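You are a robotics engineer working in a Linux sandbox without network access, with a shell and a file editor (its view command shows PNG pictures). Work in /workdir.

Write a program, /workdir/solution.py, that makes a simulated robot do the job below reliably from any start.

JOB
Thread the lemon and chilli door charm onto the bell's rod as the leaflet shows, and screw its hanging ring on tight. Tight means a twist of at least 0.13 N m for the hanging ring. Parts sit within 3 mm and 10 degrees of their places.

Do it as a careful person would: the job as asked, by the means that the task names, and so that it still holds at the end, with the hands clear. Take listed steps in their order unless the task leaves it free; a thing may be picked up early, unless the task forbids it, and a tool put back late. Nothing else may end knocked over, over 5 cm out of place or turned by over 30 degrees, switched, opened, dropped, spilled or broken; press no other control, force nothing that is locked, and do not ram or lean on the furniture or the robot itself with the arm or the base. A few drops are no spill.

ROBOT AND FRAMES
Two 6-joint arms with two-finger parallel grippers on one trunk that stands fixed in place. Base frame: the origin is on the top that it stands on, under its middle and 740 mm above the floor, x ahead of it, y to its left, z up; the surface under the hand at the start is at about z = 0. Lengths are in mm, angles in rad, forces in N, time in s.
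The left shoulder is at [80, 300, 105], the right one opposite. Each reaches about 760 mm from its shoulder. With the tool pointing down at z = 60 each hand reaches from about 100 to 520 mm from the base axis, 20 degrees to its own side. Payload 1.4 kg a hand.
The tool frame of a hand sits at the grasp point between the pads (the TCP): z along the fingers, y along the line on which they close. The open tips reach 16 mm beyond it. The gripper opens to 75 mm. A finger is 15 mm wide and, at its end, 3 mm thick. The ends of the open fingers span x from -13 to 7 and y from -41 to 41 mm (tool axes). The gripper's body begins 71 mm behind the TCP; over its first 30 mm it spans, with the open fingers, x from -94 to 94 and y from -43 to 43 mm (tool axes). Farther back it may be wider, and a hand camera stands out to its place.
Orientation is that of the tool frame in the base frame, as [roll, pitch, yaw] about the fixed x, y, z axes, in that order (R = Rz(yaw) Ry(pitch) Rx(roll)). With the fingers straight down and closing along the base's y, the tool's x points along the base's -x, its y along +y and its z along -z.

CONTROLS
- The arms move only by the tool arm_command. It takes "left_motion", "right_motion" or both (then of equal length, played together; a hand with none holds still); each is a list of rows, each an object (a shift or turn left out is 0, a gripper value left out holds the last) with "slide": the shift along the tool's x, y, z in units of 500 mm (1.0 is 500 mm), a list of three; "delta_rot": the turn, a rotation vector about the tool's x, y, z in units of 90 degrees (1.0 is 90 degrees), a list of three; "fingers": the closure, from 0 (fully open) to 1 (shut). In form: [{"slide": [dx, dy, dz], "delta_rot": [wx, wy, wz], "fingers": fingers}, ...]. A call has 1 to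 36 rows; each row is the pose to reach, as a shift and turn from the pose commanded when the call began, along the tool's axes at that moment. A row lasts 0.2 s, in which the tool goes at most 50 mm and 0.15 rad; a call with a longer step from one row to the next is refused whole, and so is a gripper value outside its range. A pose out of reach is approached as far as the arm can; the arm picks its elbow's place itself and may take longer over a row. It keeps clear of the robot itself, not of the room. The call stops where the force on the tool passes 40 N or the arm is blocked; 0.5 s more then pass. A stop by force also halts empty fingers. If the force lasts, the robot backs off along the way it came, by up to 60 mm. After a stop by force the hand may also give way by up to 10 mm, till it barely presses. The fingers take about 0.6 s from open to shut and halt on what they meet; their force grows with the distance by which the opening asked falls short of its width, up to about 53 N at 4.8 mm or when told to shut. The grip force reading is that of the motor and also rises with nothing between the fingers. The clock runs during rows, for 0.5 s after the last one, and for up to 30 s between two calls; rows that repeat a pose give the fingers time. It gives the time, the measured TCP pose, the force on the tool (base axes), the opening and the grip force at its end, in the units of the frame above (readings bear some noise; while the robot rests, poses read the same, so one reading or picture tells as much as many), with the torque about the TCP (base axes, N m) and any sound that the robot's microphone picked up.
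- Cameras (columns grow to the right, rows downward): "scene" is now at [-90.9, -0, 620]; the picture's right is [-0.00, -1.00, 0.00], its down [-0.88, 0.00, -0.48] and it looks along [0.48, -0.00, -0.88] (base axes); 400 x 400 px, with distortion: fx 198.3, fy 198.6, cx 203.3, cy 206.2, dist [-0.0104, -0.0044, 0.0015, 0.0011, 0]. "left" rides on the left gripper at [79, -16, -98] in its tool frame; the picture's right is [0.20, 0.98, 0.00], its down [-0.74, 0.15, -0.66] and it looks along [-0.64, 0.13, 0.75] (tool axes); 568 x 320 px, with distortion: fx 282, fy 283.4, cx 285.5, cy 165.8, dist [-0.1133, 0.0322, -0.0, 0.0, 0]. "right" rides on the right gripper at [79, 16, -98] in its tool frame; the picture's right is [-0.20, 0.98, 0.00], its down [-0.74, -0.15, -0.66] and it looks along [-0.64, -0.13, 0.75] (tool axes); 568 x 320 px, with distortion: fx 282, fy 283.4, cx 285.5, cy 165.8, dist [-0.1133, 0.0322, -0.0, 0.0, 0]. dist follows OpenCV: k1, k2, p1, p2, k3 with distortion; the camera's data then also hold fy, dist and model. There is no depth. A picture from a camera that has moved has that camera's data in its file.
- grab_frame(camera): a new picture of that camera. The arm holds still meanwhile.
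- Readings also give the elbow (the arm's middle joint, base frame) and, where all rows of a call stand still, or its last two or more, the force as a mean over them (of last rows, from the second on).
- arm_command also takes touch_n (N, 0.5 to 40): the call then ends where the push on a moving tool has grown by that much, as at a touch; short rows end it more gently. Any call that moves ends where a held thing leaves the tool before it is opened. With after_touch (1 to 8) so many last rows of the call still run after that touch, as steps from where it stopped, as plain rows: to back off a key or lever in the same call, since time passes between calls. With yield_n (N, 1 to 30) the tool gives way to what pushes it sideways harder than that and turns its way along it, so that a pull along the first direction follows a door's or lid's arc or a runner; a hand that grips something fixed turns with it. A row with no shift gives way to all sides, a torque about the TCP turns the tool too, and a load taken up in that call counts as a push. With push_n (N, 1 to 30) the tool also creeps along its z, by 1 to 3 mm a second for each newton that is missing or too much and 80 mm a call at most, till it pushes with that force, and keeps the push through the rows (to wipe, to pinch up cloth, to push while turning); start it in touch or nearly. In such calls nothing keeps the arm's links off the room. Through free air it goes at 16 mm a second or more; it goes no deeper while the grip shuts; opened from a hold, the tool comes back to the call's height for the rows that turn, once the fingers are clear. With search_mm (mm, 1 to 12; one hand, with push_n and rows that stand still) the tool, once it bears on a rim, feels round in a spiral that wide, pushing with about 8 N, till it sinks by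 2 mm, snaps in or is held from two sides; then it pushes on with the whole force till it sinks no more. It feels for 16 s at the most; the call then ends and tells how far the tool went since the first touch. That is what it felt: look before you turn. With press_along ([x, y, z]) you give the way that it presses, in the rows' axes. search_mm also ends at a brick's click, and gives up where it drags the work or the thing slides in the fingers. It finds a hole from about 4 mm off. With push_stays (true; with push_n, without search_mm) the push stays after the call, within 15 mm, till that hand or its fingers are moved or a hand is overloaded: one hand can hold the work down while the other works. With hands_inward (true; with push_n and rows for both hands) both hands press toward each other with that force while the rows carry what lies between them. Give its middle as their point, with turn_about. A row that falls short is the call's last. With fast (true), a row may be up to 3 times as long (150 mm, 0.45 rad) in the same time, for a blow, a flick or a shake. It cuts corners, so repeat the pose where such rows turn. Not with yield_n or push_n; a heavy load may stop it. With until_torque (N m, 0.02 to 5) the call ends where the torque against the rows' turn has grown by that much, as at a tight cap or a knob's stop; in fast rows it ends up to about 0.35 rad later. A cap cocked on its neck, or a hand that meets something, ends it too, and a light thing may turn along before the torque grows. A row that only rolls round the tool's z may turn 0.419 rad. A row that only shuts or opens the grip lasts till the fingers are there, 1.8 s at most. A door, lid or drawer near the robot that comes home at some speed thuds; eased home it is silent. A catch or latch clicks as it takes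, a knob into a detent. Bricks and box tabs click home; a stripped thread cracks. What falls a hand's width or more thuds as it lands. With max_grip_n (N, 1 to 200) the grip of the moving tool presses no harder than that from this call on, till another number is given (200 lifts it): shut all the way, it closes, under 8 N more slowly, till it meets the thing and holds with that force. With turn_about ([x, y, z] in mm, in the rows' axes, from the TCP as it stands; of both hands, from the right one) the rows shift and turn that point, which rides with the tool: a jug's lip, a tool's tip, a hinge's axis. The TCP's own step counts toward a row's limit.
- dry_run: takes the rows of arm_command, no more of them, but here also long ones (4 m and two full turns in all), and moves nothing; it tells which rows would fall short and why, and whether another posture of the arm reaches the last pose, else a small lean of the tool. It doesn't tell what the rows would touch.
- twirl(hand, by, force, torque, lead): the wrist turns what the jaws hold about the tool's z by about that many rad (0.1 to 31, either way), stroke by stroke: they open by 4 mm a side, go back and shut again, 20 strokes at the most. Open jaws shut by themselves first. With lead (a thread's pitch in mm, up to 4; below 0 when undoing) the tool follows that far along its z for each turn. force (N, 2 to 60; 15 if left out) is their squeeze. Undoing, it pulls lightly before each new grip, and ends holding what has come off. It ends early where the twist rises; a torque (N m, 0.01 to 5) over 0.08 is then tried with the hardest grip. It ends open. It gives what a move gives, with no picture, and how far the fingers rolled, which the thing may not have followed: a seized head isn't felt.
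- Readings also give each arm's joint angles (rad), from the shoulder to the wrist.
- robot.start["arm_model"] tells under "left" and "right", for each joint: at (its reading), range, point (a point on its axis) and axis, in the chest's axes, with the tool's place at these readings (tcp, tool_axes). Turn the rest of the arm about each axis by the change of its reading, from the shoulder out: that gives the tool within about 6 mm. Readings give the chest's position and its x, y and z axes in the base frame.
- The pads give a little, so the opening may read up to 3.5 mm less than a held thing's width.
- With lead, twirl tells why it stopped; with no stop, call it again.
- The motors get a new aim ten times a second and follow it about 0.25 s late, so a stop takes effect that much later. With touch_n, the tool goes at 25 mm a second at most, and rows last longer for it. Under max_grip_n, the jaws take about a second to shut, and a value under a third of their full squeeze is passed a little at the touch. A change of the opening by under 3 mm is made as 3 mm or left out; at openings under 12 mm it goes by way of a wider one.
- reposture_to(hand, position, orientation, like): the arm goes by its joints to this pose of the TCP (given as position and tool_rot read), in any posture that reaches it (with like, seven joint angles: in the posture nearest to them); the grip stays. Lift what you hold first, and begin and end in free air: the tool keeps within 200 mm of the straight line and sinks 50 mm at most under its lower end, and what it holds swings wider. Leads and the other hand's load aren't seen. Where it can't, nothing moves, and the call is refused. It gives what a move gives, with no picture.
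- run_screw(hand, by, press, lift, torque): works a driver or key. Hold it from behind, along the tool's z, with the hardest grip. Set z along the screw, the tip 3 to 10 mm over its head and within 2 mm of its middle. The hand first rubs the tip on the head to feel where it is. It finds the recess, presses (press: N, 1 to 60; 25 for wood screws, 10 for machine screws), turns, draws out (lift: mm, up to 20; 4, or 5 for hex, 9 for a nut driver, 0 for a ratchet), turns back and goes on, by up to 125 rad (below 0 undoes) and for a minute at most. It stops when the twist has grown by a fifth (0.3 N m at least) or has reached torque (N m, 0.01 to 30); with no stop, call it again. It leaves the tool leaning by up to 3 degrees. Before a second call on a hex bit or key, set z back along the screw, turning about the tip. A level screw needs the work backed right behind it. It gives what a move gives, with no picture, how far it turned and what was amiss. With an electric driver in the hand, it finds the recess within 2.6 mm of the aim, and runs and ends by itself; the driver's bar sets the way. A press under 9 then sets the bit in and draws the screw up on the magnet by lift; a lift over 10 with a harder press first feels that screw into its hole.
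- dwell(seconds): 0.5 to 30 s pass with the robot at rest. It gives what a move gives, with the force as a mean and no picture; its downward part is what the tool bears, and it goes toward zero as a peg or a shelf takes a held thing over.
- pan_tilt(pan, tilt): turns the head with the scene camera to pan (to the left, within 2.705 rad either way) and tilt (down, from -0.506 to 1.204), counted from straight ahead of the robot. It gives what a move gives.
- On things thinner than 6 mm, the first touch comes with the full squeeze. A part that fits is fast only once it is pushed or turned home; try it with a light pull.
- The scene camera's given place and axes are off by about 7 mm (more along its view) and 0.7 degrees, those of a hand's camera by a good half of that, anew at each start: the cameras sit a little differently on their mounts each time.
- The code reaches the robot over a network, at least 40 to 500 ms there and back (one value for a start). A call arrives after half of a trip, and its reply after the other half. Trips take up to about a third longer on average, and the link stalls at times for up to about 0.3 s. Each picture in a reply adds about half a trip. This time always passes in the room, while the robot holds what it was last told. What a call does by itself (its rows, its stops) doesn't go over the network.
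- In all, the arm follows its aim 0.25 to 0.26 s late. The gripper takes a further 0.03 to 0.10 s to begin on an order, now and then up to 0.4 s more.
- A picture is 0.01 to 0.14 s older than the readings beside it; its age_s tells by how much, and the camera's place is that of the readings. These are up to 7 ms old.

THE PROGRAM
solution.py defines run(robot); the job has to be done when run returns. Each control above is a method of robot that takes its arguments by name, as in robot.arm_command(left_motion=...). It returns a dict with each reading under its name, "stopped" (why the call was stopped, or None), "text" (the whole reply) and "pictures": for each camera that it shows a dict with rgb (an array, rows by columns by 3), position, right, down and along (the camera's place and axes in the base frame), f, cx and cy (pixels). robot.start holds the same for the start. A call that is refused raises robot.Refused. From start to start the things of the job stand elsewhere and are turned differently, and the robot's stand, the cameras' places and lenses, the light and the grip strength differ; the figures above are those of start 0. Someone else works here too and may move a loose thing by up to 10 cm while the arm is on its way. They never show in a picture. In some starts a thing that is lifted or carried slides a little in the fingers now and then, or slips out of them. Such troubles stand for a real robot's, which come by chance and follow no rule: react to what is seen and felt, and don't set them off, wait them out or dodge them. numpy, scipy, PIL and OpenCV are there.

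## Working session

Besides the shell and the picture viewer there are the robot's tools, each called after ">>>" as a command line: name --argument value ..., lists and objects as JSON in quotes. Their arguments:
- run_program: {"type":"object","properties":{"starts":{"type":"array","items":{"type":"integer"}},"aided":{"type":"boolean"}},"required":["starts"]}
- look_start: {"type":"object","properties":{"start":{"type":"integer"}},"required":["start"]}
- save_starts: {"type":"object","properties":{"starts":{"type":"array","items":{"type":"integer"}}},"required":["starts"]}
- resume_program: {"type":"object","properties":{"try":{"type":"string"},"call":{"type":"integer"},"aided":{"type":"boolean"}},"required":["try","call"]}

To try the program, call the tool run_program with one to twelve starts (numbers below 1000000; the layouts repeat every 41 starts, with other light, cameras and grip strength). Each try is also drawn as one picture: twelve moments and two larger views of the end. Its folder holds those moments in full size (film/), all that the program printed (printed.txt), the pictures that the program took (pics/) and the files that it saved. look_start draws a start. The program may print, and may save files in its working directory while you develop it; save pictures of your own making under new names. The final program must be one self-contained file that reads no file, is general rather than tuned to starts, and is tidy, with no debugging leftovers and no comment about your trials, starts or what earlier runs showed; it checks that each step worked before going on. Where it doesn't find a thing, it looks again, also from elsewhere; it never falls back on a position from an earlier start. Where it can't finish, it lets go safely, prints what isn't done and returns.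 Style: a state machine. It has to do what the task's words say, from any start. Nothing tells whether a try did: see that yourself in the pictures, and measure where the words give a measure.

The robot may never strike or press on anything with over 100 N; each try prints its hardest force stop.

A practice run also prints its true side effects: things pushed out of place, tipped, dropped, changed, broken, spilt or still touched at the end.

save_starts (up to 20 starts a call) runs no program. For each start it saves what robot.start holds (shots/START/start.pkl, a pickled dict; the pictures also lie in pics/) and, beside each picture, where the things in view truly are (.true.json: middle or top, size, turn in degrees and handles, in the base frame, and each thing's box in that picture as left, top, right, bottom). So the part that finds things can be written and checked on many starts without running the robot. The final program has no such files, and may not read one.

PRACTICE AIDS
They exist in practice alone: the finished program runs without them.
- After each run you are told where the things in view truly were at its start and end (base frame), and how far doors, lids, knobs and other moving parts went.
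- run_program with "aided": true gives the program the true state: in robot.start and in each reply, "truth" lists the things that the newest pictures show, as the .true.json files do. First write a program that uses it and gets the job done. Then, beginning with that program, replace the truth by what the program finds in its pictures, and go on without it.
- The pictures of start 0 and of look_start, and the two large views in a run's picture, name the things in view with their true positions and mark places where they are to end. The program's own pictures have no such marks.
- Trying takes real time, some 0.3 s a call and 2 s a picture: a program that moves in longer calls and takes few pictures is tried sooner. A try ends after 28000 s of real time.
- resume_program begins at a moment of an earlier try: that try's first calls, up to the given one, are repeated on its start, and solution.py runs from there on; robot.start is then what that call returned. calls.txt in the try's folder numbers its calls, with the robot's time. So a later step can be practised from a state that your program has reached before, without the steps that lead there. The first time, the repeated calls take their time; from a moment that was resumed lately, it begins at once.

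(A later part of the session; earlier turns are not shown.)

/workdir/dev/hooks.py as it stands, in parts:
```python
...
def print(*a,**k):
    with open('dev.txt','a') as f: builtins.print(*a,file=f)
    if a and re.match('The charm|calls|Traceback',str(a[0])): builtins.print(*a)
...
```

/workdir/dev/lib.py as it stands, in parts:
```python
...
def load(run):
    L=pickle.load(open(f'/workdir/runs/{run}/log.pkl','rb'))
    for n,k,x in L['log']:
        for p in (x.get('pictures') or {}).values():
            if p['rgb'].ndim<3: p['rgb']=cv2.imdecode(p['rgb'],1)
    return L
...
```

>>> run_program --starts '[425,384,466,428,469,426,427,429,430]' --aided true

```text
start 425: the program ran to its end; ended at 2198 s after 1122 calls; force stops 0; side effects: none; picture: runs/055_start425/film.png
truly, at the start (base frame, mm): coal bead middle [239.0, 316.0, 18.0], turned 88.0 degrees; resin lemon middle [414.0, 352.0, 22.0], turned -97.0 degrees; resin chilli middle [192.0, -108.0, 11.0], turned -84.0 degrees; resin chilli middle [321.0, -109.0, 11.0], turned -95.0 degrees; resin chilli middle [231.0, -111.0, 11.0], turned 86.0 degrees; resin chilli middle [278.0, -109.0, 11.0], turned -86.0 degrees; resin chilli middle [360.0, -111.0, 11.0], turned 94.0 degrees; hanging ring middle [149.0, 306.0, 14.0], turned -124.0 degrees; lemon board middle [236.0, 284.0, 12.0], turned -78.0 degrees; chilli tray middle [276.0, -110.0, 6.0], turned -90.0 degrees; bell rod middle [236.0, 90.0, 114.0], turned -90.0 degrees; threading block middle [236.0, 90.0, 14.0], turned -90.0 degrees; charm leaflet middle [536.0, -29.0, 133.0], turned -94.0 degrees
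truly, at the end (base frame, mm): resin lemon middle [237.0, 90.0, 101.0], turned -174.0 degrees; resin chilli middle [240.0, 87.0, 161.0], turned -77.0 degrees; resin chilli middle [235.0, 93.0, 175.0], turned 95.0 degrees; resin chilli middle [239.0, 86.0, 133.0], turned -92.0 degrees; resin chilli middle [236.0, 94.0, 147.0], turned 79.0 degrees; resin chilli middle [238.0, 85.0, 189.0], turned -102.0 degrees; hanging ring middle [237.0, 90.0, 217.0], turned 30.0 degrees; lemon board middle [238.0, 284.0, 12.0], turned -79.0 degrees; bell rod middle [237.0, 90.0, 114.0], turned -88.0 degrees; chilli tray middle [278.0, -110.0, 6.0], turned -90.0 degrees; threading block middle [236.0, 90.0, 14.0], turned -90.0 degrees
The charm is threaded and its ring is tight.
calls 1122 t 2197.8 real 2305 cpu 289

start 384: the program ran to its end; ended at 1666 s after 705 calls; force stops 0; side effects: none; picture: runs/055_start384/film.png
truly, at the start (base frame, mm): resin lemon middle [414.0, 352.0, 22.0], turned -97.0 degrees; resin chilli middle [192.0, -108.0, 11.0], turned -84.0 degrees; resin chilli middle [321.0, -109.0, 11.0], turned -95.0 degrees; resin chilli middle [231.0, -111.0, 11.0], turned 86.0 degrees; resin chilli middle [278.0, -109.0, 11.0], turned -86.0 degrees; resin chilli middle [360.0, -111.0, 11.0], turned 94.0 degrees; lemon board middle [236.0, 284.0, 12.0], turned -78.0 degrees; chilli tray middle [276.0, -110.0, 6.0], turned -90.0 degrees; bell rod middle [236.0, 90.0, 114.0], turned -90.0 degrees; threading block middle [236.0, 90.0, 14.0], turned -90.0 degrees; charm leaflet middle [536.0, -29.0, 133.0], turned -94.0 degrees
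truly, at the end (base frame, mm): resin lemon middle [236.0, 90.0, 101.0], turned -175.0 degrees; resin chilli middle [239.0, 87.0, 161.0], turned -76.0 degrees; resin chilli middle [234.0, 94.0, 175.0], turned 95.0 degrees; resin chilli middle [238.0, 86.0, 133.0], turned -90.0 degrees; resin chilli middle [235.0, 94.0, 147.0], turned 81.0 degrees; resin chilli middle [237.0, 86.0, 189.0], turned -101.0 degrees; hanging ring middle [235.0, 90.0, 217.0], turned 31.0 degrees; lemon board middle [238.0, 284.0, 12.0], turned -79.0 degrees; bell rod middle [235.0, 90.0, 114.0], turned -87.0 degrees; chilli tray middle [276.0, -110.0, 6.0], turned -90.0 degrees; threading block middle [236.0, 90.0, 14.0], turned -90.0 degrees
The charm is threaded and its ring is tight.
calls 705 t 1665.5 real 1713 cpu 90

start 466: the program ran to its end; ended at 1869 s after 1084 calls; force stops 0; side effects: none; picture: runs/055_start466/film.png
truly, at the start (base frame, mm): coal bead middle [239.0, 316.0, 18.0], turned 88.0 degrees; resin lemon middle [414.0, 352.0, 22.0], turned -97.0 degrees; resin chilli middle [192.0, -108.0, 11.0], turned -84.0 degrees; resin chilli middle [321.0, -109.0, 11.0], turned -95.0 degrees; resin chilli middle [231.0, -111.0, 11.0], turned 86.0 degrees; resin chilli middle [278.0, -109.0, 11.0], turned -86.0 degrees; resin chilli middle [360.0, -111.0, 11.0], turned 94.0 degrees; hanging ring middle [149.0, 306.0, 14.0], turned -124.0 degrees; lemon board middle [236.0, 284.0, 12.0], turned -78.0 degrees; chilli tray middle [276.0, -110.0, 6.0], turned -90.0 degrees; bell rod middle [236.0, 90.0, 114.0], turned -90.0 degrees; threading block middle [236.0, 90.0, 14.0], turned -90.0 degrees; charm leaflet middle [536.0, -29.0, 133.0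], turned -94.0 degrees
truly, at the end (base frame, mm): resin lemon middle [236.0, 89.0, 101.0], turned 140.0 degrees; resin chilli middle [238.0, 85.0, 133.0], turned -92.0 degrees; resin chilli middle [234.0, 93.0, 175.0], turned 95.0 degrees; resin chilli middle [239.0, 86.0, 161.0], turned -76.0 degrees; resin chilli middle [235.0, 93.0, 147.0], turned 80.0 degrees; resin chilli middle [237.0, 85.0, 189.0], turned -101.0 degrees; hanging ring middle [236.0, 89.0, 217.0], turned 30.0 degrees; lemon board middle [238.0, 284.0, 12.0], turned -79.0 degrees; bell rod middle [236.0, 89.0, 114.0], turned -90.0 degrees; chilli tray middle [276.0, -110.0, 6.0], turned -90.0 degrees; threading block middle [236.0, 90.0, 14.0], turned -90.0 degrees
The charm is threaded and its ring is tight.
calls 1084 t 1869.3 real 2014 cpu 306

start 428: the program ran to its end; ended at 1702 s after 712 calls; force stops 0; side effects: none; picture: runs/055_start428/film.png
truly, at the start (base frame, mm): coal bead middle [314.0, 126.0, 18.0], turned -166.0 degrees; resin lemon middle [362.0, 210.0, 35.0], turned 73.0 degrees; resin chilli middle [170.0, -245.0, 9.0], turned -54.0 degrees; resin chilli middle [371.0, -259.0, 11.0], turned -95.0 degrees; resin chilli middle [281.0, -261.0, 11.0], turned 86.0 degrees; resin chilli middle [328.0, -259.0, 11.0], turned -86.0 degrees; resin chilli middle [410.0, -261.0, 11.0], turned 94.0 degrees; hanging ring middle [333.0, 41.0, 6.0], turned -72.0 degrees; chilli tray middle [326.0, -260.0, 6.0], turned -90.0 degrees; lemon board middle [296.0, 140.0, 12.0], turned -90.0 degrees; charm leaflet middle [604.0, -118.0, 133.0], turned -89.0 degrees; bell rod middle [286.0, -60.0, 114.0], turned -90.0 degrees; threading block middle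 [286.0, -60.0, 14.0], turned -90.0 degrees
truly, at the end (base frame, mm): coal bead middle [286.0, -61.0, 68.0], turned 166.0 degrees; resin lemon middle [285.0, -61.0, 101.0], turned 17.0 degrees; resin chilli middle [286.0, -65.0, 189.0], turned -104.0 degrees; resin chilli middle [283.0, -57.0, 175.0], turned 91.0 degrees; resin chilli middle [287.0, -65.0, 133.0], turned -93.0 degrees; resin chilli middle [284.0, -57.0, 147.0], turned 76.0 degrees; resin chilli middle [288.0, -64.0, 161.0], turned -79.0 degrees; hanging ring middle [285.0, -61.0, 217.0], turned -66.0 degrees; chilli tray middle [326.0, -260.0, 6.0], turned -90.0 degrees; lemon board middle [296.0, 140.0, 12.0], turned -90.0 degrees
The charm is threaded and its ring is tight.
calls 712 t 1702.0 real 1748 cpu 85

start 469: the program ran to its end; ended at 1464 s after 631 calls; force stops 0; side effects: none; picture: runs/055_start469/film.png
truly, at the start (base frame, mm): coal bead middle [314.0, 126.0, 18.0], turned -166.0 degrees; resin lemon middle [362.0, 210.0, 35.0], turned 73.0 degrees; resin chilli middle [170.0, -245.0, 9.0], turned -54.0 degrees; resin chilli middle [371.0, -259.0, 11.0], turned -95.0 degrees; resin chilli middle [281.0, -261.0, 11.0], turned 86.0 degrees; resin chilli middle [328.0, -259.0, 11.0], turned -86.0 degrees; resin chilli middle [410.0, -261.0, 11.0], turned 94.0 degrees; hanging ring middle [333.0, 41.0, 6.0], turned -72.0 degrees; chilli tray middle [326.0, -260.0, 6.0], turned -90.0 degrees; lemon board middle [296.0, 140.0, 12.0], turned -90.0 degrees; charm leaflet middle [604.0, -118.0, 133.0], turned -89.0 degrees; bell rod middle [286.0, -60.0, 114.0], turned -90.0 degrees; threading block middle [286.0, -60.0, 14.0], turned -90.0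 degrees
truly, at the end (base frame, mm): coal bead middle [287.0, -59.0, 68.0], turned -174.0 degrees; resin lemon middle [287.0, -59.0, 101.0], turned 9.0 degrees; resin chilli middle [290.0, -62.0, 161.0], turned -79.0 degrees; resin chilli middle [285.0, -56.0, 175.0], turned 93.0 degrees; resin chilli middle [289.0, -63.0, 133.0], turned -92.0 degrees; resin chilli middle [286.0, -55.0, 147.0], turned 77.0 degrees; resin chilli middle [288.0, -63.0, 189.0], turned -101.0 degrees; hanging ring middle [287.0, -59.0, 217.0], turned -61.0 degrees; chilli tray middle [326.0, -260.0, 6.0], turned -90.0 degrees; lemon board middle [296.0, 140.0, 12.0], turned -90.0 degrees
The charm is threaded and its ring is tight.
calls 631 t 1463.8 real 1561 cpu 77

start 426: the program ran to its end; ended at 1581 s after 744 calls; force stops 0; side effects: none; picture: runs/055_start426/film.png
truly, at the start (base frame, mm): resin lemon middle [365.0, 337.0, 35.0], turned 86.0 degrees; resin chilli middle [185.0, -68.0, 7.0], turned -74.0 degrees; resin chilli middle [369.0, -41.0, 11.0], turned -91.0 degrees; resin chilli middle [281.0, -49.0, 11.0], turned 90.0 degrees; resin chilli middle [327.0, -43.0, 11.0], turned -82.0 degrees; resin chilli middle [409.0, -41.0, 11.0], turned 98.0 degrees; hanging ring middle [211.0, 272.0, 12.0], turned -13.0 degrees; lemon board middle [300.0, 342.0, 12.0], turned -100.0 degrees; bell rod middle [286.0, 140.0, 114.0], turned -90.0 degrees; threading block middle [286.0, 140.0, 14.0], turned -90.0 degrees; charm leaflet middle [575.0, 137.0, 133.0], turned -90.0 degrees; chilli tray middle [325.0, -45.0, 6.0], turned -86.0 degrees
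truly, at the end (base frame, mm): resin lemon middle [286.0, 140.0, 101.0], turned 81.0 degrees; resin chilli middle [289.0, 136.0, 133.0], turned -90.0 degrees; resin chilli middle [284.0, 143.0, 175.0], turned 96.0 degrees; resin chilli middle [289.0, 137.0, 161.0], turned -76.0 degrees; resin chilli middle [285.0, 144.0, 147.0], turned 80.0 degrees; resin chilli middle [288.0, 136.0, 189.0], turned -101.0 degrees; hanging ring middle [287.0, 140.0, 217.0], turned -31.0 degrees; lemon board middle [300.0, 342.0, 12.0], turned -100.0 degrees; bell rod middle [287.0, 140.0, 114.0], turned -88.0 degrees; threading block middle [286.0, 140.0, 14.0], turned -90.0 degrees
The charm is threaded and its ring is tight.
calls 744 t 1580.6 real 1631 cpu 87

start 427: the program ran to its end; ended at 1564 s after 648 calls; force stops 0; side effects: none; picture: runs/055_start427/film.png
truly, at the start (base frame, mm): coal bead middle [308.0, 283.0, 18.0], turned -96.0 degrees; resin lemon middle [251.0, 170.0, 35.0], turned 51.0 degrees; resin chilli middle [242.0, -158.0, 11.0], turned -84.0 degrees; resin chilli middle [371.0, -159.0, 11.0], turned -95.0 degrees; resin chilli middle [281.0, -161.0, 11.0], turned 86.0 degrees; resin chilli middle [328.0, -159.0, 11.0], turned -86.0 degrees; resin chilli middle [410.0, -161.0, 11.0], turned 94.0 degrees; hanging ring middle [326.0, 329.0, 12.0], turned 174.0 degrees; lemon board middle [292.0, 245.0, 12.0], turned -95.0 degrees; chilli tray middle [326.0, -160.0, 6.0], turned -90.0 degrees; charm leaflet middle [566.0, 169.0, 133.0], turned -88.0 degrees; bell rod middle [286.0, 40.0, 114.0], turned -90.0 degrees; threading block middle [286.0, 40.0, 14.0], turned -90.0 degrees
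truly, at the end (base frame, mm): coal bead middle [287.0, 41.0, 68.0], turned -163.0 degrees; resin lemon middle [288.0, 41.0, 101.0], turned -31.0 degrees; resin chilli middle [289.0, 37.0, 133.0], turned -91.0 degrees; resin chilli middle [286.0, 45.0, 147.0], turned 79.0 degrees; resin chilli middle [290.0, 38.0, 161.0], turned -77.0 degrees; resin chilli middle [286.0, 44.0, 175.0], turned 93.0 degrees; resin chilli middle [289.0, 37.0, 189.0], turned -102.0 degrees; hanging ring middle [287.0, 40.0, 217.0], turned -58.0 degrees; lemon board middle [292.0, 245.0, 12.0], turned -95.0 degrees; chilli tray middle [326.0, -160.0, 6.0], turned -90.0 degrees
The charm is threaded and its ring is tight.
calls 648 t 1564.2 real 1655 cpu 68

start 429: the program ran to its end; ended at 1567 s after 659 calls; force stops 0; side effects: none; picture: runs/055_start429/film.png
truly, at the start (base frame, mm): coal bead middle [265.0, 179.0, 18.0], turned 81.0 degrees; resin lemon middle [310.0, 270.0, 35.0], turned -99.0 degrees; resin chilli middle [192.0, -158.0, 11.0], turned -84.0 degrees; resin chilli middle [321.0, -159.0, 11.0], turned -95.0 degrees; resin chilli middle [231.0, -161.0, 11.0], turned 86.0 degrees; resin chilli middle [278.0, -159.0, 11.0], turned -86.0 degrees; resin chilli middle [360.0, -161.0, 11.0], turned 94.0 degrees; hanging ring middle [230.0, 296.0, 16.0], turned 89.0 degrees; lemon board middle [241.0, 250.0, 12.0], turned -95.0 degrees; chilli tray middle [276.0, -160.0, 6.0], turned -90.0 degrees; charm leaflet middle [550.0, 106.0, 133.0], turned -93.0 degrees; bell rod middle [236.0, 40.0, 114.0], turned -90.0 degrees; threading block middle [236.0, 40.0, 14.0], turned -90.0 degrees
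truly, at the end (base frame, mm): coal bead middle [237.0, 41.0, 68.0], turned 100.0 degrees; resin lemon middle [236.0, 40.0, 101.0], turned 179.0 degrees; resin chilli middle [239.0, 37.0, 161.0], turned -76.0 degrees; resin chilli middle [235.0, 44.0, 147.0], turned 79.0 degrees; resin chilli middle [238.0, 37.0, 133.0], turned -91.0 degrees; resin chilli middle [234.0, 44.0, 175.0], turned 95.0 degrees; resin chilli middle [237.0, 37.0, 189.0], turned -102.0 degrees; hanging ring middle [237.0, 41.0, 217.0], turned -67.0 degrees; lemon board middle [241.0, 250.0, 12.0], turned -95.0 degrees; chilli tray middle [276.0, -160.0, 6.0], turned -90.0 degrees
The charm is threaded and its ring is tight.
calls 659 t 1566.6 real 1645 cpu 69

start 430: the program ran to its end; ended at 1559 s after 704 calls; force stops 0; side effects: none; picture: runs/055_start430/film.png
truly, at the start (base frame, mm): resin lemon middle [348.0, 326.0, 35.0], turned -137.0 degrees; resin chilli middle [246.0, -83.0, 11.0], turned 86.0 degrees; resin chilli middle [371.0, -59.0, 11.0], turned -95.0 degrees; resin chilli middle [170.0, -95.0, 7.0], turned -112.0 degrees; resin chilli middle [328.0, -59.0, 11.0], turned -86.0 degrees; resin chilli middle [410.0, -61.0, 11.0], turned 94.0 degrees; lemon board middle [281.0, 328.0, 12.0], turned -87.0 degrees; bell rod middle [286.0, 140.0, 114.0], turned -90.0 degrees; threading block middle [286.0, 140.0, 14.0], turned -90.0 degrees; charm leaflet middle [572.0, 162.0, 133.0], turned -88.0 degrees; chilli tray middle [326.0, -60.0, 6.0], turned -90.0 degrees
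truly, at the end (base frame, mm): resin lemon middle [287.0, 140.0, 101.0], turned -81.0 degrees; resin chilli middle [288.0, 136.0, 189.0], turned -100.0 degrees; resin chilli middle [285.0, 145.0, 147.0], turned 81.0 degrees; resin chilli middle [290.0, 137.0, 161.0], turned -74.0 degrees; resin chilli middle [285.0, 144.0, 175.0], turned 96.0 degrees; resin chilli middle [288.0, 137.0, 133.0], turned -89.0 degrees; hanging ring middle [286.0, 141.0, 217.0], turned 2.0 degrees; lemon board middle [281.0, 328.0, 12.0], turned -87.0 degrees; bell rod middle [286.0, 141.0, 114.0], turned -86.0 degrees; threading block middle [286.0, 140.0, 14.0], turned -90.0 degrees
The charm is threaded and its ring is tight.
calls 704 t 1558.4 real 1654 cpu 76
```

```bash
cd /workdir && for s in 425 466 384; do echo == $s; awk '/check .*z 18[0-9]/{f=1} f' runs/055_start$s/dev.txt | grep -v '^   ring\|stroke\|stack' | cut -c1-230 | head -60; done
```

```text
== 425
== 466
== 384
```

```bash
cd /workdir && ls runs/055_start425 | tr '\n' ' '; for s in 425 466 384; do echo == $s; grep -v '^   ring\|stroke\|stack' runs/055_start$s/dev.txt | cut -c1-200 | tail -n +46 | head -70; done
```

```text
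calls.txt dev.txt film film.png log.pkl pics printed.txt sheet0.png sheet1.png solution.py state_106.pkl state_1060.pkl state_1084.pkl state_118.pkl state_122.pkl state_154.pkl state_159.pkl state_171.pkl state_175.pkl state_204.pkl state_208.pkl state_235.pkl state_242.pkl state_255.pkl state_260.pkl state_294.pkl state_300.pkl state_314.pkl state_318.pkl state_34.pkl state_344.pkl state_346.pkl state_386.pkl state_41.pkl state_424.pkl state_466.pkl state_469.pkl state_511.pkl state_535.pkl state_584.pkl state_624.pkl state_660.pkl state_67.pkl state_671.pkl state_72.pkl state_724.pkl state_762.pkl state_775.pkl state_792.pkl state_794.pkl state_798.pkl state_830.pkl state_98.pkl == 425
  570 #208 find [13s cpu 2] green [ 193. -112.   12.] err [ 0.5 -3.   0.5] tilt 0/0 yaw 2 0.93 left az-82 t25 r0 w17+16
  604 #217 pick [34s cpu 0] 
  604 #218 check_grasp [0s cpu 0] w 15.9 green [187. -90.  68.] err [ 0.7 -2.5  1.3] tilt 0/1 yaw 1
   sight 0.74 0.91 [91. 97.] [46. 44.] miss [-25.9  -8.8  10.2] lean [ 0.8 -0.3] tip [239.7  87.8 207.8]
   sight 0.77 0.89 [98. 93.] [43. 43.] miss [0.5 0.4 8.3] lean [ 0.6 -0.1] tip [239.5  87.8 207.8]
  624 #228 line_up [21s cpu 1] az-74 t25 r1 depth 62
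  634 #232 thread [9s cpu 0] 
  646 #235 check [12s cpu 0] green [242.  86. 160.] err [ 3.2 -0.3 -0.7] tilt 0/0 yaw -0 0.75 z 160.3 yaw 13.6 rod [237.0, 89.0, 114.0] y-89.0 t0
  667 #242 find [20s cpu 3] red c [ 320. -111.   12.] err [-1.5 -2.4  0.5] tilt 0/0 yaw 2 0.91 right az87 t0 r0 w17+16
  689 #249 pick [22s cpu 0] 
  689 #250 check_grasp [0s cpu 0] w 16.2 red c [ 321. -111.   70.] err [-1.2 -0.8  0. ] tilt 2/1 yaw 1
  702 #255 lay_down [14s cpu 0] 
  715 #260 find [13s cpu 3] red c [ 303. -285.    8.] err [-0.9 -3.3  0.5] tilt 0/0 yaw 3 0.90 right az-74 t30 r0 w17+16
  737 #267 pick [22s cpu 0] 
  737 #268 check_grasp [0s cpu 0] w 15.9 red c [ 295. -258.   67.] err [-1.1 -0.9 -1. ] tilt 0/0 yaw 2
   sight 0.81 0.91 [88. 93.] [47. 38.] miss [26.7  4.6  5.2] lean [-0.5  0.1] tip [237.2  85.8 209.6]
   sight 0.83 0.81 [ 94. 104.] [19. 38.] miss [-1.2  1.1  7.3] lean [0.1 0. ] tip [237.8  85.7 209.5]
   sight 0.82 0.85 [ 90. 103.] [23. 37.] miss [-0.9  1.   9.2] lean [-0.2 -0. ] tip [238.5  85.5 209.4]
   sight 0.82 0.82 [ 89. 106.] [19. 37.] miss [-0.8 -0.3  8.1] lean [-0.2  0.1] tip [238.7  85.6 209.3]
  771 #285 line_up [34s cpu 2] az97 t30 r1 depth 48
  779 #289 thread [8s cpu 0] 
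  799 #294 check [20s cpu 2] red c [236.  89. 178.] err [ 0.6 -3.3  2.8] tilt 0/0 yaw 2 0.83 z 177.8 yaw -173.4 rod [237.0, 89.0, 114.0] y-89.0 t0
  816 #300 find [17s cpu 4] green [ 359. -114.   12.] err [-2.2 -1.8  0.5] tilt 0/0 yaw 2 0.92 right az96 t0 r-0 w17+16
  836 #307 pick [20s cpu 0] 
  836 #308 check_grasp [0s cpu 0] w 16.2 green [ 360. -113.   70.] err [-0.3 -1.   0. ] tilt 2/0 yaw 1
  856 #314 lay_down [20s cpu 0] 
  866 #318 find [10s cpu 1] green [ 342. -286.    8.] err [-3.7 -2.7  0.5] tilt 0/0 yaw 2 0.84 right az91 t30 r-0 w17+16
  886 #325 pick [20s cpu 0] 
  886 #326 check_grasp [0s cpu 0] w 16.2 green [ 343. -311.   66.] err [-1.7 -2.8 -2.4] tilt 1/0 yaw 2
   sight 0.77 0.78 [78. 95.] [12. 18.] miss [-24.1   2.5   5.3] lean [1.3 3.5] tip [238.2  86.4 210. ]
   sight 0.77 0.83 [81. 86.] [26. 18.] miss [-0.5 -0.4  7.8] lean [-0.4  0.2] tip [238.5  86.1 209.7]
  912 #337 line_up [26s cpu 2] az82 t34 r-2 depth 34
  919 #341 thread [7s cpu 0] 
  930 #344 check [11s cpu 1] green [240.  82. 191.] err [ 2.2 -3.5  2.3] tilt 1/0 yaw 1 0.86 z 191.3 yaw -8.4 rod [237.0, 89.0, 114.0] y-89.0 t0
  941 #346 find FAILED 
FIND: the hanging ring could not be measured
  941 #346 recover [0s cpu 0] 
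  969 #386 find FAILED 
FIND: no hanging ring can be taken as it lies
  969 #386 recover [0s cpu 0] 
 1005 #424 find FAILED 
FIND: no hanging ring can be taken as it lies
 1005 #424 recover [0s cpu 0] 
 1037 #466 find FAILED 
FIND: no hanging ring can be taken as it lies
 1037 #466 recover [0s cpu 0] 
 1068 #469 find FAILED 
FIND: the hanging ring could not be measured
 1068 #469 recover [0s cpu 0] 
 1086 #511 find [18s cpu 15] hangi [147. 307.  14.] err [-2.2  0.7 -0.2] tilt 112/114 yaw -2 0.83 right az107 t44 r13 w15+6
 1137 #517 pick FAILED 
PICK: the fingers met something on their way to the hanging ring
 1140 #518 recover [3s cpu 0] 
 1172 #535 find [32s cpu 13] hangi [146. 308.  14.] err [-3.   0.9 -0.3] tilt 113/115 yaw -2 0.87 right az101 t48 r25 w15+16
 1206 #540 pick FAILED 
PICK: the hanging ring is not where it lay
 1206 #540 recover [0s cpu 0] 
 1259 #584 find FAILED 
FIND: no hanging ring can be taken as it lies
 1259 #584 recover [0s cpu 0] 
 1291 #624 find FAILED 
FIND: no hanging ring can be taken as it lies
 1291 #624 recover [0s cpu 0] 
 1327 #660 find FAILED 
FIND: no hanging ring can be taken as it lies
 1327 #660 recover [0s cpu 0] 
 1364 #671 find [36s cpu 11] hangi [146. 308.  14.] err [-2.7  0.8 -0.3] tilt 113/115 yaw -2 0.85 right az101 t48 r24 w15+16
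 1400 #677 pick FAILED 
PICK: the hanging ring is not where it lay
 1400 #677 recover [0s cpu 0] 
== 466
  539 #212 pick [21s cpu 0] 
  539 #213 check_grasp [0s cpu 0] w 16.3 green [ 232. -112.   71.] err [ 0.   0.3 -1.4] tilt 1/0 yaw 1
  552 #218 lay_down [13s cpu 0] 
  564 #223 find [12s cpu 1] green [ 217. -279.    8.] err [-0.8 -1.3  0.5] tilt 0/0 yaw 2 0.89 right az-59 t35 r0 w17+16
  580 #229 pick [16s cpu 0] 
  580 #230 check_grasp [0s cpu 0] w 16.1 green [ 199. -251.   66.] err [-1.8 -0.1  0.4] tilt 2/0 yaw 2
   sight 0.84 0.92 [112. 113.] [54. 48.] miss [-25.8  -5.9   3.9] lean [2.1 2. ] tip [240.2  88.9 208.6]
   sight 0.80 0.92 [107.  99.] [67. 47.] miss [-0.1  0.6  7.2] lean [0.5 0.1] tip [240.4  88.9 208.6]
  605 #241 line_up [25s cpu 1] az105 t36 r-1 depth 62
  613 #245 thread [8s cpu 0] 
  625 #248 check [12s cpu 1] green [243.  85. 162.] err [ 3.4 -1.9  1.4] tilt 0/0 yaw 1 0.69 z 162.4 yaw 15.3 rod [237.0, 90.0, 114.0] y-91.0 t0
  638 #253 find [13s cpu 4] red c [ 320. -111.   12.] err [-1.1 -2.3  0.5] tilt 0/0 yaw 2 0.89 right az87 t0 r0 w17+16
  658 #260 pick [20s cpu 0] 
  658 #261 check_grasp [0s cpu 0] w 16.3 red c [ 320. -112.   72.] err [ 0.4 -1.6 -0.4] tilt 1/0 yaw 2
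  672 #266 lay_down [14s cpu 0] 
  682 #270 find [10s cpu 1] red c [ 304. -284.    8.] err [-0.4 -2.3  0.5] tilt 0/0 yaw 2 0.88 right az-75 t35 r0 w17+16
  702 #277 pick [20s cpu 0] 
  702 #278 check_grasp [0s cpu 0] w 16.0 red c [ 293. -252.   66.] err [-0.9 -0.3 -0.7] tilt 2/0 yaw 1
   sight 0.78 0.93 [104. 107.] [56. 47.] miss [26.7  4.3  6.6] lean [-0.2  0.6] tip [238.7  87.2 208.6]
   sight 0.80 0.91 [106. 121.] [30. 47.] miss [-1.3 -0.4  7.6] lean [ 0.5 -0. ] tip [238.4  87.4 208.9]
   sight 0.80 0.89 [105. 120.] [28. 47.] miss [-0.1 -0.2  8.5] lean [ 0.4 -0. ] tip [238.7  87.4 208.8]
  731 #292 line_up [29s cpu 1] az97 t36 r1 depth 48
  738 #296 thread [7s cpu 0] 
  758 #301 check [19s cpu 2] red c [236.  90. 177.] err [ 1.4 -2.5  2. ] tilt 0/0 yaw 1 0.80 z 177.1 yaw -173.8 rod [237.0, 90.0, 114.0] y-91.0 t0
  772 #306 find [14s cpu 5] green [ 359. -114.   12.] err [-1.5 -2.6  0.5] tilt 0/0 yaw 2 0.89 right az96 t-0 r-0 w17+16
  792 #313 pick [20s cpu 0] 
  792 #314 check_grasp [0s cpu 0] w 16.3 green [ 359. -113.   69.] err [-0.3 -1.  -1. ] tilt 2/0 yaw 1
  811 #320 lay_down [19s cpu 0] 
  822 #324 find [10s cpu 2] green [ 341. -285.    7.] err [-2.7 -1.9 -0.4] tilt 0/0 yaw 2 0.85 right az91 t30 r0 w17+16
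  844 #332 pick [22s cpu 0] 
  844 #333 check_grasp [0s cpu 0] w 16.1 green [ 343. -308.   62.] err [-0.5 -1.2 -3.8] tilt 1/1 yaw 3
   sight 0.74 0.87 [ 95. 100.] [15. 19.] miss [-26.5   0.6   9. ] lean [0.7 0. ] tip [240.3  89.6 208.2]
   sight 0.80 0.82 [115.  88.] [24. 18.] miss [-0.1 -0.   8.5] lean [ 0.1 -0.4] tip [240.7  89.2 207.8]
  871 #344 line_up [27s cpu 2] az80 t30 r-1 depth 34
  877 #348 thread [6s cpu 0] 
  890 #351 check [13s cpu 2] green [242.  84. 191.] err [ 2.8 -1.7  2.2] tilt 1/0 yaw 2 0.80 z 191.2 yaw -8.7 rod [237.0, 90.0, 114.0] y-92.0 t0
  911 #385 find FAILED 
FIND: no hanging ring can be taken as it lies
  911 #385 recover [0s cpu 0] 
  938 #415 find FAILED 
FIND: no hanging ring can be taken as it lies
  938 #415 recover [0s cpu 0] 
  966 #445 find FAILED 
FIND: no hanging ring can be taken as it lies
  966 #445 recover [0s cpu 0] 
  990 #477 find FAILED 
FIND: no hanging ring can be taken as it lies
  990 #477 recover [0s cpu 0] 
 1014 #506 find FAILED 
FIND: no hanging ring can be taken as it lies
 1014 #506 recover [0s cpu 0] 
 1042 #530 find FAILED 
FIND: no hanging ring can be taken as it lies
 1042 #530 recover [0s cpu 0] 
 1069 #564 find FAILED 
FIND: no hanging ring can be taken as it lies
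 1069 #564 recover [0s cpu 0] 
 1098 #596 find FAILED 
FIND: no hanging ring can be taken as it lies
 1098 #596 recover [0s cpu 0] 
 1126 #631 find FAILED 
FIND: no hanging ring can be taken as it lies
 1126 #631 recover [0s cpu 0] 
 1157 #664 find FAILED 
FIND: no hanging ring can be taken as it lies
 1157 #664 recover [0s cpu 0] 
 1193 #687 find FAILED 
FIND: no hanging ring can be taken as it lies
 1193 #687 recover [0s cpu 0] 
 1218 #709 find FAILED 
== 384
  592 #213 check [13s cpu 1] red c [236.  90. 149.] err [ 0.7 -2.7  1.6] tilt 0/0 yaw 2 0.85 z 148.6 yaw 171.0 rod [237.0, 90.0, 114.0] y-90.0 t0
  607 #217 find [15s cpu 4] green [ 192. -112.   12.] err [-0.5 -4.   0.5] tilt 0/0 yaw 2 0.90 left az-82 t25 r-0 w17+16
  642 #226 pick [35s cpu 0] 
  642 #227 check_grasp [0s cpu 0] w 16.1 green [189. -89.  68.] err [ 0.6 -3.2  1.1] tilt 1/1 yaw 2
   sight 0.78 0.92 [ 91. 103.] [49. 49.] miss [-25.2  -6.9   9.1] lean [ 1. -0.] tip [239.3  88.6 208. ]
   sight 0.80 0.93 [98. 93.] [43. 49.] miss [-0.3  0.6  7.7] lean [ 0.1 -0.1] tip [238.6  88.5 207.8]
  664 #237 line_up [21s cpu 1] az-75 t26 r0 depth 62
  674 #241 thread [10s cpu 0] 
  687 #244 check [14s cpu 0] green [241.  86. 161.] err [ 1.  -0.9  0.2] tilt 0/0 yaw 0 0.79 z 161.2 yaw 13.9 rod [237.0, 90.0, 114.0] y-90.0 t0
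  709 #251 find [22s cpu 3] red c [ 319. -111.   12.] err [-2.  -2.   0.5] tilt 0/0 yaw 2 0.92 right az87 t0 r0 w17+16
  732 #258 pick [23s cpu 0] 
  732 #259 check_grasp [0s cpu 0] w 16.5 red c [ 321. -110.   70.] err [-0.5 -1.3  0.2] tilt 2/0 yaw 1
  746 #264 lay_down [14s cpu 0] 
  759 #269 find [13s cpu 2] red c [ 304. -284.    8.] err [-0.4 -3.   0.5] tilt 0/0 yaw 3 0.90 right az-74 t30 r-0 w17+16
  780 #276 pick [21s cpu 0] 
  780 #277 check_grasp [0s cpu 0] w 16.1 red c [ 294. -257.   66.] err [-1.9 -0.9 -0.6] tilt 0/1 yaw 2
   sight 0.84 0.90 [97. 93.] [45. 35.] miss [24.8  5.4  7.1] lean [-0.5 -0.4] tip [237.9  86.5 208.5]
   sight 0.82 0.85 [94. 96.] [20. 36.] miss [-1.8  0.8  8.2] lean [0.8 0.2] tip [238.2  86.7 208.6]
   sight 0.85 0.87 [100. 102.] [18. 35.] miss [-0.1  0.   5.7] lean [0.2 0.5] tip [238.   86.7 208.6]
  811 #291 line_up [31s cpu 1] az97 t30 r0 depth 48
  820 #295 thread [9s cpu 0] 
  835 #299 check [15s cpu 1] red c [236.  90. 177.] err [ 0.6 -4.1  2. ] tilt 0/0 yaw 1 0.87 z 177.0 yaw -174.0 rod [237.0, 90.0, 114.0] y-90.0 t0
  849 #304 find [14s cpu 4] green [ 358. -114.   12.] err [-1.9 -3.1  0.5] tilt 0/0 yaw 2 0.92 right az96 t-0 r-0 w17+16
  871 #311 pick [22s cpu 0] 
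  871 #312 check_grasp [0s cpu 0] w 16.1 green [ 360. -115.   68.] err [-0.1 -2.5 -0.6] tilt 2/0 yaw 2
  892 #318 lay_down [20s cpu 0] 
  902 #322 find [10s cpu 1] green [ 342. -285.    8.] err [-3.5 -2.6  0.5] tilt 0/0 yaw 2 0.91 right az91 t30 r0 w17+16
  924 #329 pick [22s cpu 0] 
  924 #330 check_grasp [0s cpu 0] w 16.3 green [ 345. -311.   67.] err [-1.1 -3.8 -3.5] tilt 2/0 yaw 3
   sight 0.78 0.87 [ 86. 105.] [16. 20.] miss [-25.1   3.3   6.4] lean [ 0.8 -0.3] tip [239.8  88.3 208.4]
   sight 0.78 0.80 [99. 84.] [22. 18.] miss [-0.5  0.4  8.4] lean [-0.4 -0.5] tip [240.4  87.9 208.3]
  949 #341 line_up [26s cpu 2] az81 t31 r-2 depth 34
  957 #345 thread [8s cpu 0] 
  968 #348 check [11s cpu 1] green [241.  83. 191.] err [ 3.3 -3.2  1.8] tilt 0/0 yaw 2 0.84 z 190.8 yaw -8.6 rod [237.0, 90.0, 114.0] y-90.0 t0
  998 #373 find [29s cpu 17] hangi [145. 308.  14.] err [-3.6  2.1 -0.4] tilt 112/114 yaw -2 0.78 right az90 t45 r17 w15+6
 1048 #382 pick [50s cpu 1] 
   grasp support hanging ring 0.19
 1048 #383 check_grasp [0s cpu 0] w 13.9 hangi [161. 263.  70.] err [-7.3  5.3  2.6] tilt 112/112 yaw -168
   grasp support hanging ring 0.31
 1069 #389 lay_down [21s cpu 1] 
 1074 #391 find FAILED 
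FIND: the hanging ring could not be measured
 1074 #391 recover [0s cpu 0] 
 1087 #396 find [12s cpu 1] hangi [ 313. -290.    6.] err [-2.3 -3.3 -0. ] tilt 100/100 yaw 2 0.95 right az30 t-5 r-0 w30+16
 1107 #403 pick [20s cpu 0] 
 1107 #404 check_grasp [0s cpu 0] w 28.4 hangi [ 318. -289.   64.] err [-0.9 -2.1 -1.3] tilt 102/101 yaw -179
   sight 0.73 0.79 [93. 57.] [21. 13.] miss [2.1 0.6 7.5] lean [1.3 0.8] tip [239.4  88.3 209.4]
   sight 0.71 0.77 [91. 52.] [21. 13.] miss [-0.2  0.5  8.6] lean [-0.  -0.3] tip [239.9  87.6 209.5]
 1130 #415 line_up [23s cpu 1] az44 t97 r-2 depth 17
 1140 #420 thread [10s cpu 0] 
 1154 #424 check [15s cpu 0] hangi [240.  87. 221.] err [ 2.7 -2.6  0.1] tilt 0/0 yaw -0 0.99 z 206.5 yaw -132.7 rod [237.0, 90.0, 114.0] y-90.0 t0
 1172 #431 straighten [18s cpu 1] 
 1569 #655 run_down [397s cpu 9] 
 1614 #679 tighten [45s cpu 1] 
 1656 #703 square_up [42s cpu 1] 
The charm is threaded and its ring is tight.
 1666 #705 clear [9s cpu 0] 
calls 705 t 1665.5 real 1713 cpu 90
```

```bash
cd /workdir && for s in 425 466; do echo == $s; grep 'hangi \|^PICK\|lay_down' runs/055_start$s/dev.txt | cut -c1-170 | tail -n 16; done; cd dev; cat > t50.py <<'E'
from w2 import *
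import collections,re
for run in ['055_start425','055_start466']:
    L=load(run); C=collections.Counter()
    for n,k,x in L['log']:
        if n=='dry_run':
            t=x['text'] if isinstance(x,dict) else str(x)
            C[(list(k)[0],re.sub(r'[\d.]+','N',t)[:330])]+=1
    for k,v in C.most_common(8): print(v,k)
E
python t50.py
```

```text
== 425
  334 #118 lay_down [16s cpu 0] 
  475 #171 lay_down [14s cpu 0] 
  702 #255 lay_down [14s cpu 0] 
  856 #314 lay_down [20s cpu 0] 
 1086 #511 find [18s cpu 15] hangi [147. 307.  14.] err [-2.2  0.7 -0.2] tilt 112/114 yaw -2 0.83 right az107 t44 r13 w15+6
PICK: the fingers met something on their way to the hanging ring
 1172 #535 find [32s cpu 13] hangi [146. 308.  14.] err [-3.   0.9 -0.3] tilt 113/115 yaw -2 0.87 right az101 t48 r25 w15+16
PICK: the hanging ring is not where it lay
 1364 #671 find [36s cpu 11] hangi [146. 308.  14.] err [-2.7  0.8 -0.3] tilt 113/115 yaw -2 0.85 right az101 t48 r24 w15+16
PICK: the hanging ring is not where it lay
 1534 #775 find [41s cpu 11] hangi [147. 308.  14.] err [-2.2  0.8 -0.2] tilt 115/115 yaw -1 0.79 right az100 t45 r24 w15+16
 1589 #786 check_grasp [0s cpu 0] w 13.8 hangi [173. 269.  68.] err [-4.7  4.3  3.1] tilt 115/114 yaw -175
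 1617 #792 lay_down [28s cpu 8] 
 1633 #798 find [11s cpu 1] hangi [ 308. -297.    6.] err [-1.8 -2.3  0.5] tilt 101/100 yaw 1 0.88 right az19 t-6 r-4 w30+16
 1654 #806 check_grasp [0s cpu 0] w 28.4 hangi [ 312. -294.   65.] err [-2.1 -1.5 -1.2] tilt 102/101 yaw -179
 1703 #830 check [12s cpu 0] hangi [241.  87. 222.] err [ 4.9 -2.5  1.2] tilt 1/0 yaw 178 0.98 z 207.6 yaw 42.4 rod [236.0, 89.0, 114.0] y-89.0 t0
== 466
PICK: the fingers did not close on the coal bead
  430 #165 lay_down [13s cpu 0] 
  552 #218 lay_down [13s cpu 0] 
  672 #266 lay_down [14s cpu 0] 
  811 #320 lay_down [19s cpu 0] 
 1270 #749 find [25s cpu 13] hangi [145. 307.  14.] err [-3.6  1.3 -0.2] tilt 114/114 yaw -2 0.85 right az100 t47 r24 w15+16
 1325 #760 check_grasp [0s cpu 0] w 13.9 hangi [174. 269.  66.] err [-4.6  4.5  2.2] tilt 114/113 yaw -175
 1352 #766 lay_down [27s cpu 7] 
 1368 #772 find [11s cpu 2] hangi [ 304. -301.    6.] err [-1.7 -2.7  0.3] tilt 100/100 yaw 1 0.90 right az14 t-5 r-5 w30+16
 1387 #780 check_grasp [0s cpu 0] w 28.3 hangi [ 307. -297.   64.] err [-1.1 -1.8 -1.6] tilt 102/101 yaw -179
 1432 #804 check [11s cpu 0] hangi [240.  88. 221.] err [ 3.4 -1.8 -0.4] tilt 0/0 yaw -179 0.97 z 206.0 yaw 49.0 rod [237.0, 90.0, 114.0] y-92.0 t0
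87 ('left_motion', "left hand would fall short: row N, N, N (row N: the arm would meet the robot's body; short by N mm and N rad; no clear posture reaches the last pose from here; it does with the tool turned by [-N, N, N] rad about the base axes)")
42 ('left_motion', "left hand would fall short: row N, N, N (row N: the arm would meet the robot's body; short by N mm and N rad; no clear posture reaches the last pose from here; it does with the tool turned by [-N, N, -N] rad about the base axes)")
24 ('left_motion', "left hand would fall short: row N, N, N, N, N, N, N, N, N (row N: the arm would meet the robot's body; short by N mm and N rad; no clear posture reaches the last pose from here; it does with the tool turned by [N, N, N] rad about the base axes)")
23 ('left_motion', "left hand would fall short: row N, N, N, N, N, N, N, N, N (row N: the arm would meet the robot's body; short by N mm and N rad; no clear posture reaches the last pose from here; it does with the tool turned by [-N, N, N] rad about the base axes)")
18 ('left_motion', "left hand would fall short: row N, N, N, N, N, N, N (row N: the arm would meet the robot's body; short by N mm and N rad; no clear posture reaches the last pose from here; it does with the tool turned by [-N, N, N] rad about the base axes)")
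15 ('left_motion', "left hand would fall short: row N, N, N (row N: the arm would meet the robot's body; short by N mm and N rad; no clear posture reaches the last pose from here; it does with the tool turned by [N, N, N] rad about the base axes)")
15 ('left_motion', "left hand would fall short: row N, N, N, N, N, N (row N: the arm would meet the robot's body; short by N mm and N rad; no clear posture reaches the last pose from here; it does with the tool turned by [-N, N, -N] rad about the base axes)")
13 ('right_motion', 'right hand would fall short: row N, N, N (row N: the arm would meet the other arm; short by N mm and N rad; no clear posture reaches the last pose from here; it does with the tool turned by [N, N, N] rad about the base axes)')
88 ('left_motion', "left hand would fall short: row N, N, N (row N: the arm would meet the robot's body; short by N mm and N rad; no clear posture reaches the last pose from here; it does with the tool turned by [-N, N, -N] rad about the base axes)")
76 ('left_motion', "left hand would fall short: row N, N, N (row N: the arm would meet the robot's body; short by N mm and N rad; no clear posture reaches the last pose from here; it does with the tool turned by [N, N, N] rad about the base axes)")
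76 ('left_motion', "left hand would fall short: row N, N, N (row N: the arm would meet the robot's body; short by N mm and N rad; no clear posture reaches the last pose from here; it does with the tool turned by [-N, N, N] rad about the base axes)")
14 ('left_motion', "left hand would fall short: row N, N, N (row N: the arm would meet the robot's body; short by N mm and N rad; no clear posture reaches the last pose from here; it does with the tool turned by [N, N, -N] rad about the base axes)")
12 ('right_motion', 'right hand would fall short: row N, N, N (row N: the arm would meet the other arm; short by N mm and N rad; no clear posture reaches the last pose from here; it does with the tool turned by [N, N, N] rad about the base axes)')
8 ('left_motion', "left hand would fall short: row N, N, N, N (row N: the arm would meet the robot's body; short by N mm and N rad; no clear posture reaches the last pose from here; it does with the tool turned by [-N, N, N] rad about the base axes)")
8 ('left_motion', "left hand would fall short: row N, N, N, N, N (row N: the arm would meet the robot's body; short by N mm and N rad; no clear posture reaches the last pose from here; it does with the tool turned by [-N, N, -N] rad about the base axes)")
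7 ('left_motion', "left hand would fall short: row N, N, N, N, N, N, N, N, N (row N: the arm would meet the robot's body; short by N mm and N rad; no clear posture reaches the last pose from here; it does with the tool turned by [-N, N, N] rad about the base axes)")
```

```bash
cd /workdir && grep -n "def hand_pieces" -B22 -A50 src/30_shapes.py | sed -n 1,110p; grep -n "EYE\|^RING" src/30_shapes.py src/75_parts.py; grep -n "def tool_axes" -A10 src/10_geom.py;  grep -n "def look_alikes" -A10 src/*.py; grep -n "def azt" -A5 dev/*.py | head -8
```

```text
244-
245-    def roll(self):
246-        """How far a chilli is rolled about its length; 0 if it lies about right side up."""
247-        roll = np.arctan2(self.pose[2, 1], self.pose[2, 2])
248-        return roll if self.kind in CHILLIES and abs(roll) > 22 * DEG else 0.0
249-
250-
251-# ------------------------------------------------------------------------------ the hands
252-
253-def finger_pieces(width):
254-    """The convex pieces of both fingers' ends in the tool frame, as the own camera sees them."""
255-    sections = [(14.8, -5.3, 6.55, 0.0, 2.9, 2.9), (-10.6, -28.4, 5.95, 0.85, 7.8, 3.1),
256-                (-57.2, -71.0, 5.2, 5.2, 28.0, 11.2)]
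257-    pieces = []
258-    for side in (1, -1):
259-        cuts = [[[x, side * (width / 2 + y), z]
260-                 for x, y in [(far, inner), (near, inner), (near, outer), (far, far_outer)]]
261-                for z, far, near, inner, outer, far_outer in sections]
262-        pieces += [np.vstack(pair) for pair in zip(cuts, cuts[1:])]
263-    return pieces
264-
265-
266:def hand_pieces(width):
267-    """Convex pieces that take in all of the hand that can show in a picture."""
268-    roots = [np.vstack([box([-75, side * (width / 2 + 5), -72], [9, side * (width / 2 + 18), -57]),
269-                        box([-20, side * (width / 2 + 5), -72], [9, side * (width / 2 + 31), -54])])
270-             for side in (1, -1)]
271-    return finger_pieces(width) + roots + [box([-85, -48, -90], [12, 48, -70])]
272-
273-
274-def finger_balls():
275-    """Balls that fill a finger whose inner face is at y = 0."""
276-    rows = []
277-    for z, radius in [(14.5, 1.5), (10, 2), (5, 2.5), (-1, 3.2), (-8, 4), (-17, 5.5), (-28, 8),
278-                      (-42, 11.5), (-58, 16)]:
279-        far = np.interp(z, [-46, -41, -30, -15.5, 16], [-99, -80, -55, -36, -4.5]) + 0.7 * radius
280-        near = 7 - 0.7 * radius
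281-        count = int((near - far) / max(1.7 * radius, 4.5)) + 2
282-        rows.append(balls_along([far, radius, z], [near, radius, z], radius, count))
283-    return np.vstack(rows)
284-
285-
286-FINGER_BALLS = finger_balls()
287-
288-
289-def hand_balls(side, width):
290-    finger = FINGER_BALLS + [0, width / 2, 0, 0]
291-    rail = [[x, y, -81, 17] for x in (-85, -58, -30, -3) for y in (-30, 0, 30)]
292-    motor = [[-44, 0, z, 33] for z in (-112, -135)]
293-    stalk = balls_along([-10, -5 * side, -130], [70, -15 * side, -110], 8, 7)
294-    return np.vstack([finger, finger * [1, -1, 1, 1], rail, motor, stalk,
295-                      [[86, -17.4 * side, -106, 17]]])
src/30_shapes.py:181:EYE_MIDDLE = 20.8 * Z
src/30_shapes.py:182:EYE = np.array([[*(EYE_MIDDLE + 12.1 * rot(Y, a)[:, 2]), 2.8]
src/30_shapes.py:211:RING = Kind("hanging ring", [Shape(brass, [lathe((7.45, -6.5), (7.45, 7.2))] + tube(EYE)[1:-1])],
src/30_shapes.py:212:            [], np.vstack([[[0, 0, 0, 7.6]], EYE[1:-2:2]]),
src/30_shapes.py:213:            np.vstack([[[0, 0, 0, 7.2]], EYE[1:-2:2]]), 6.5,
src/30_shapes.py:224:RING_DRAG = -3 * DEG                  # how far the ring takes the top chilli along as it seats
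108:def tool_axes(azimuth, tilt):
109-    """Fingers down, then tilted toward the azimuth; they close along a level line."""
110-    return rot(Z, azimuth) @ rot(-Y, tilt) @ np.diag([-1.0, 1.0, -1.0])
111-
112-
113-def grid(*ranges):
114-    """All combinations of the ranges' values, as one flat array for each range."""
115-    return [values.ravel() for values in np.meshgrid(*ranges, indexing="ij")]
116-
117-
118-def ramp(value, zero, one):
src/30_shapes.py:229:def look_alikes(kind, count):
src/30_shapes.py-230-    """Turns of a part that change nothing; count is the number of spins for a round one."""
src/30_shapes.py-231-    if not kind.round:
src/30_shapes.py-232-        return np.array([np.eye(4), HALF_TURN][:1 + (kind is RING)])
src/30_shapes.py-233-    spins = pose(rot(Z, np.arange(count) * 2 * np.pi / count))
src/30_shapes.py-234-    return np.concatenate([spins, spins @ FLIP])
src/30_shapes.py-235-
src/30_shapes.py-236-
src/30_shapes.py-237-class Part:
src/30_shapes.py-238-    def __init__(self, kind, T, score=0.0):
src/30_shapes.py-239-        self.kind, self.pose, self.score = kind, T, score
dev/d.py:111:def azt(T): return f"az{heading(T[:3,1])/DEG-90:.0f} t{np.arctan2(-T[2,0],-T[2,2])/DEG:.0f} r{np.arcsin(T[2,1])/DEG:.0f}"
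dev/d.py-112-def rig_from(run,tag,k):
dev/d.py-113-    import os
dev/d.py-114-    src=open('/workdir/dev/hooks.py').read(); ns=dict(vars(S)); exec(src[src.index('def restore'):src.index('def quick')],ns); ns['pickle']=pickle
dev/d.py-115-    return ns['restore'](Stub(k),f'/workdir/runs/{run}/state_{tag}.pkl')
--
dev/hooks.py:41:def azt(T): return f"az{wrap(heading(T[:3,1])-np.pi/2)/DEG:.0f} t{np.arctan2(-T[2,0],-T[2,2])/DEG:.0f} r{np.arcsin(T[2,1])/DEG:.0f}"
dev/hooks.py-42-def snapshot(rig,tag,extra=None):
```

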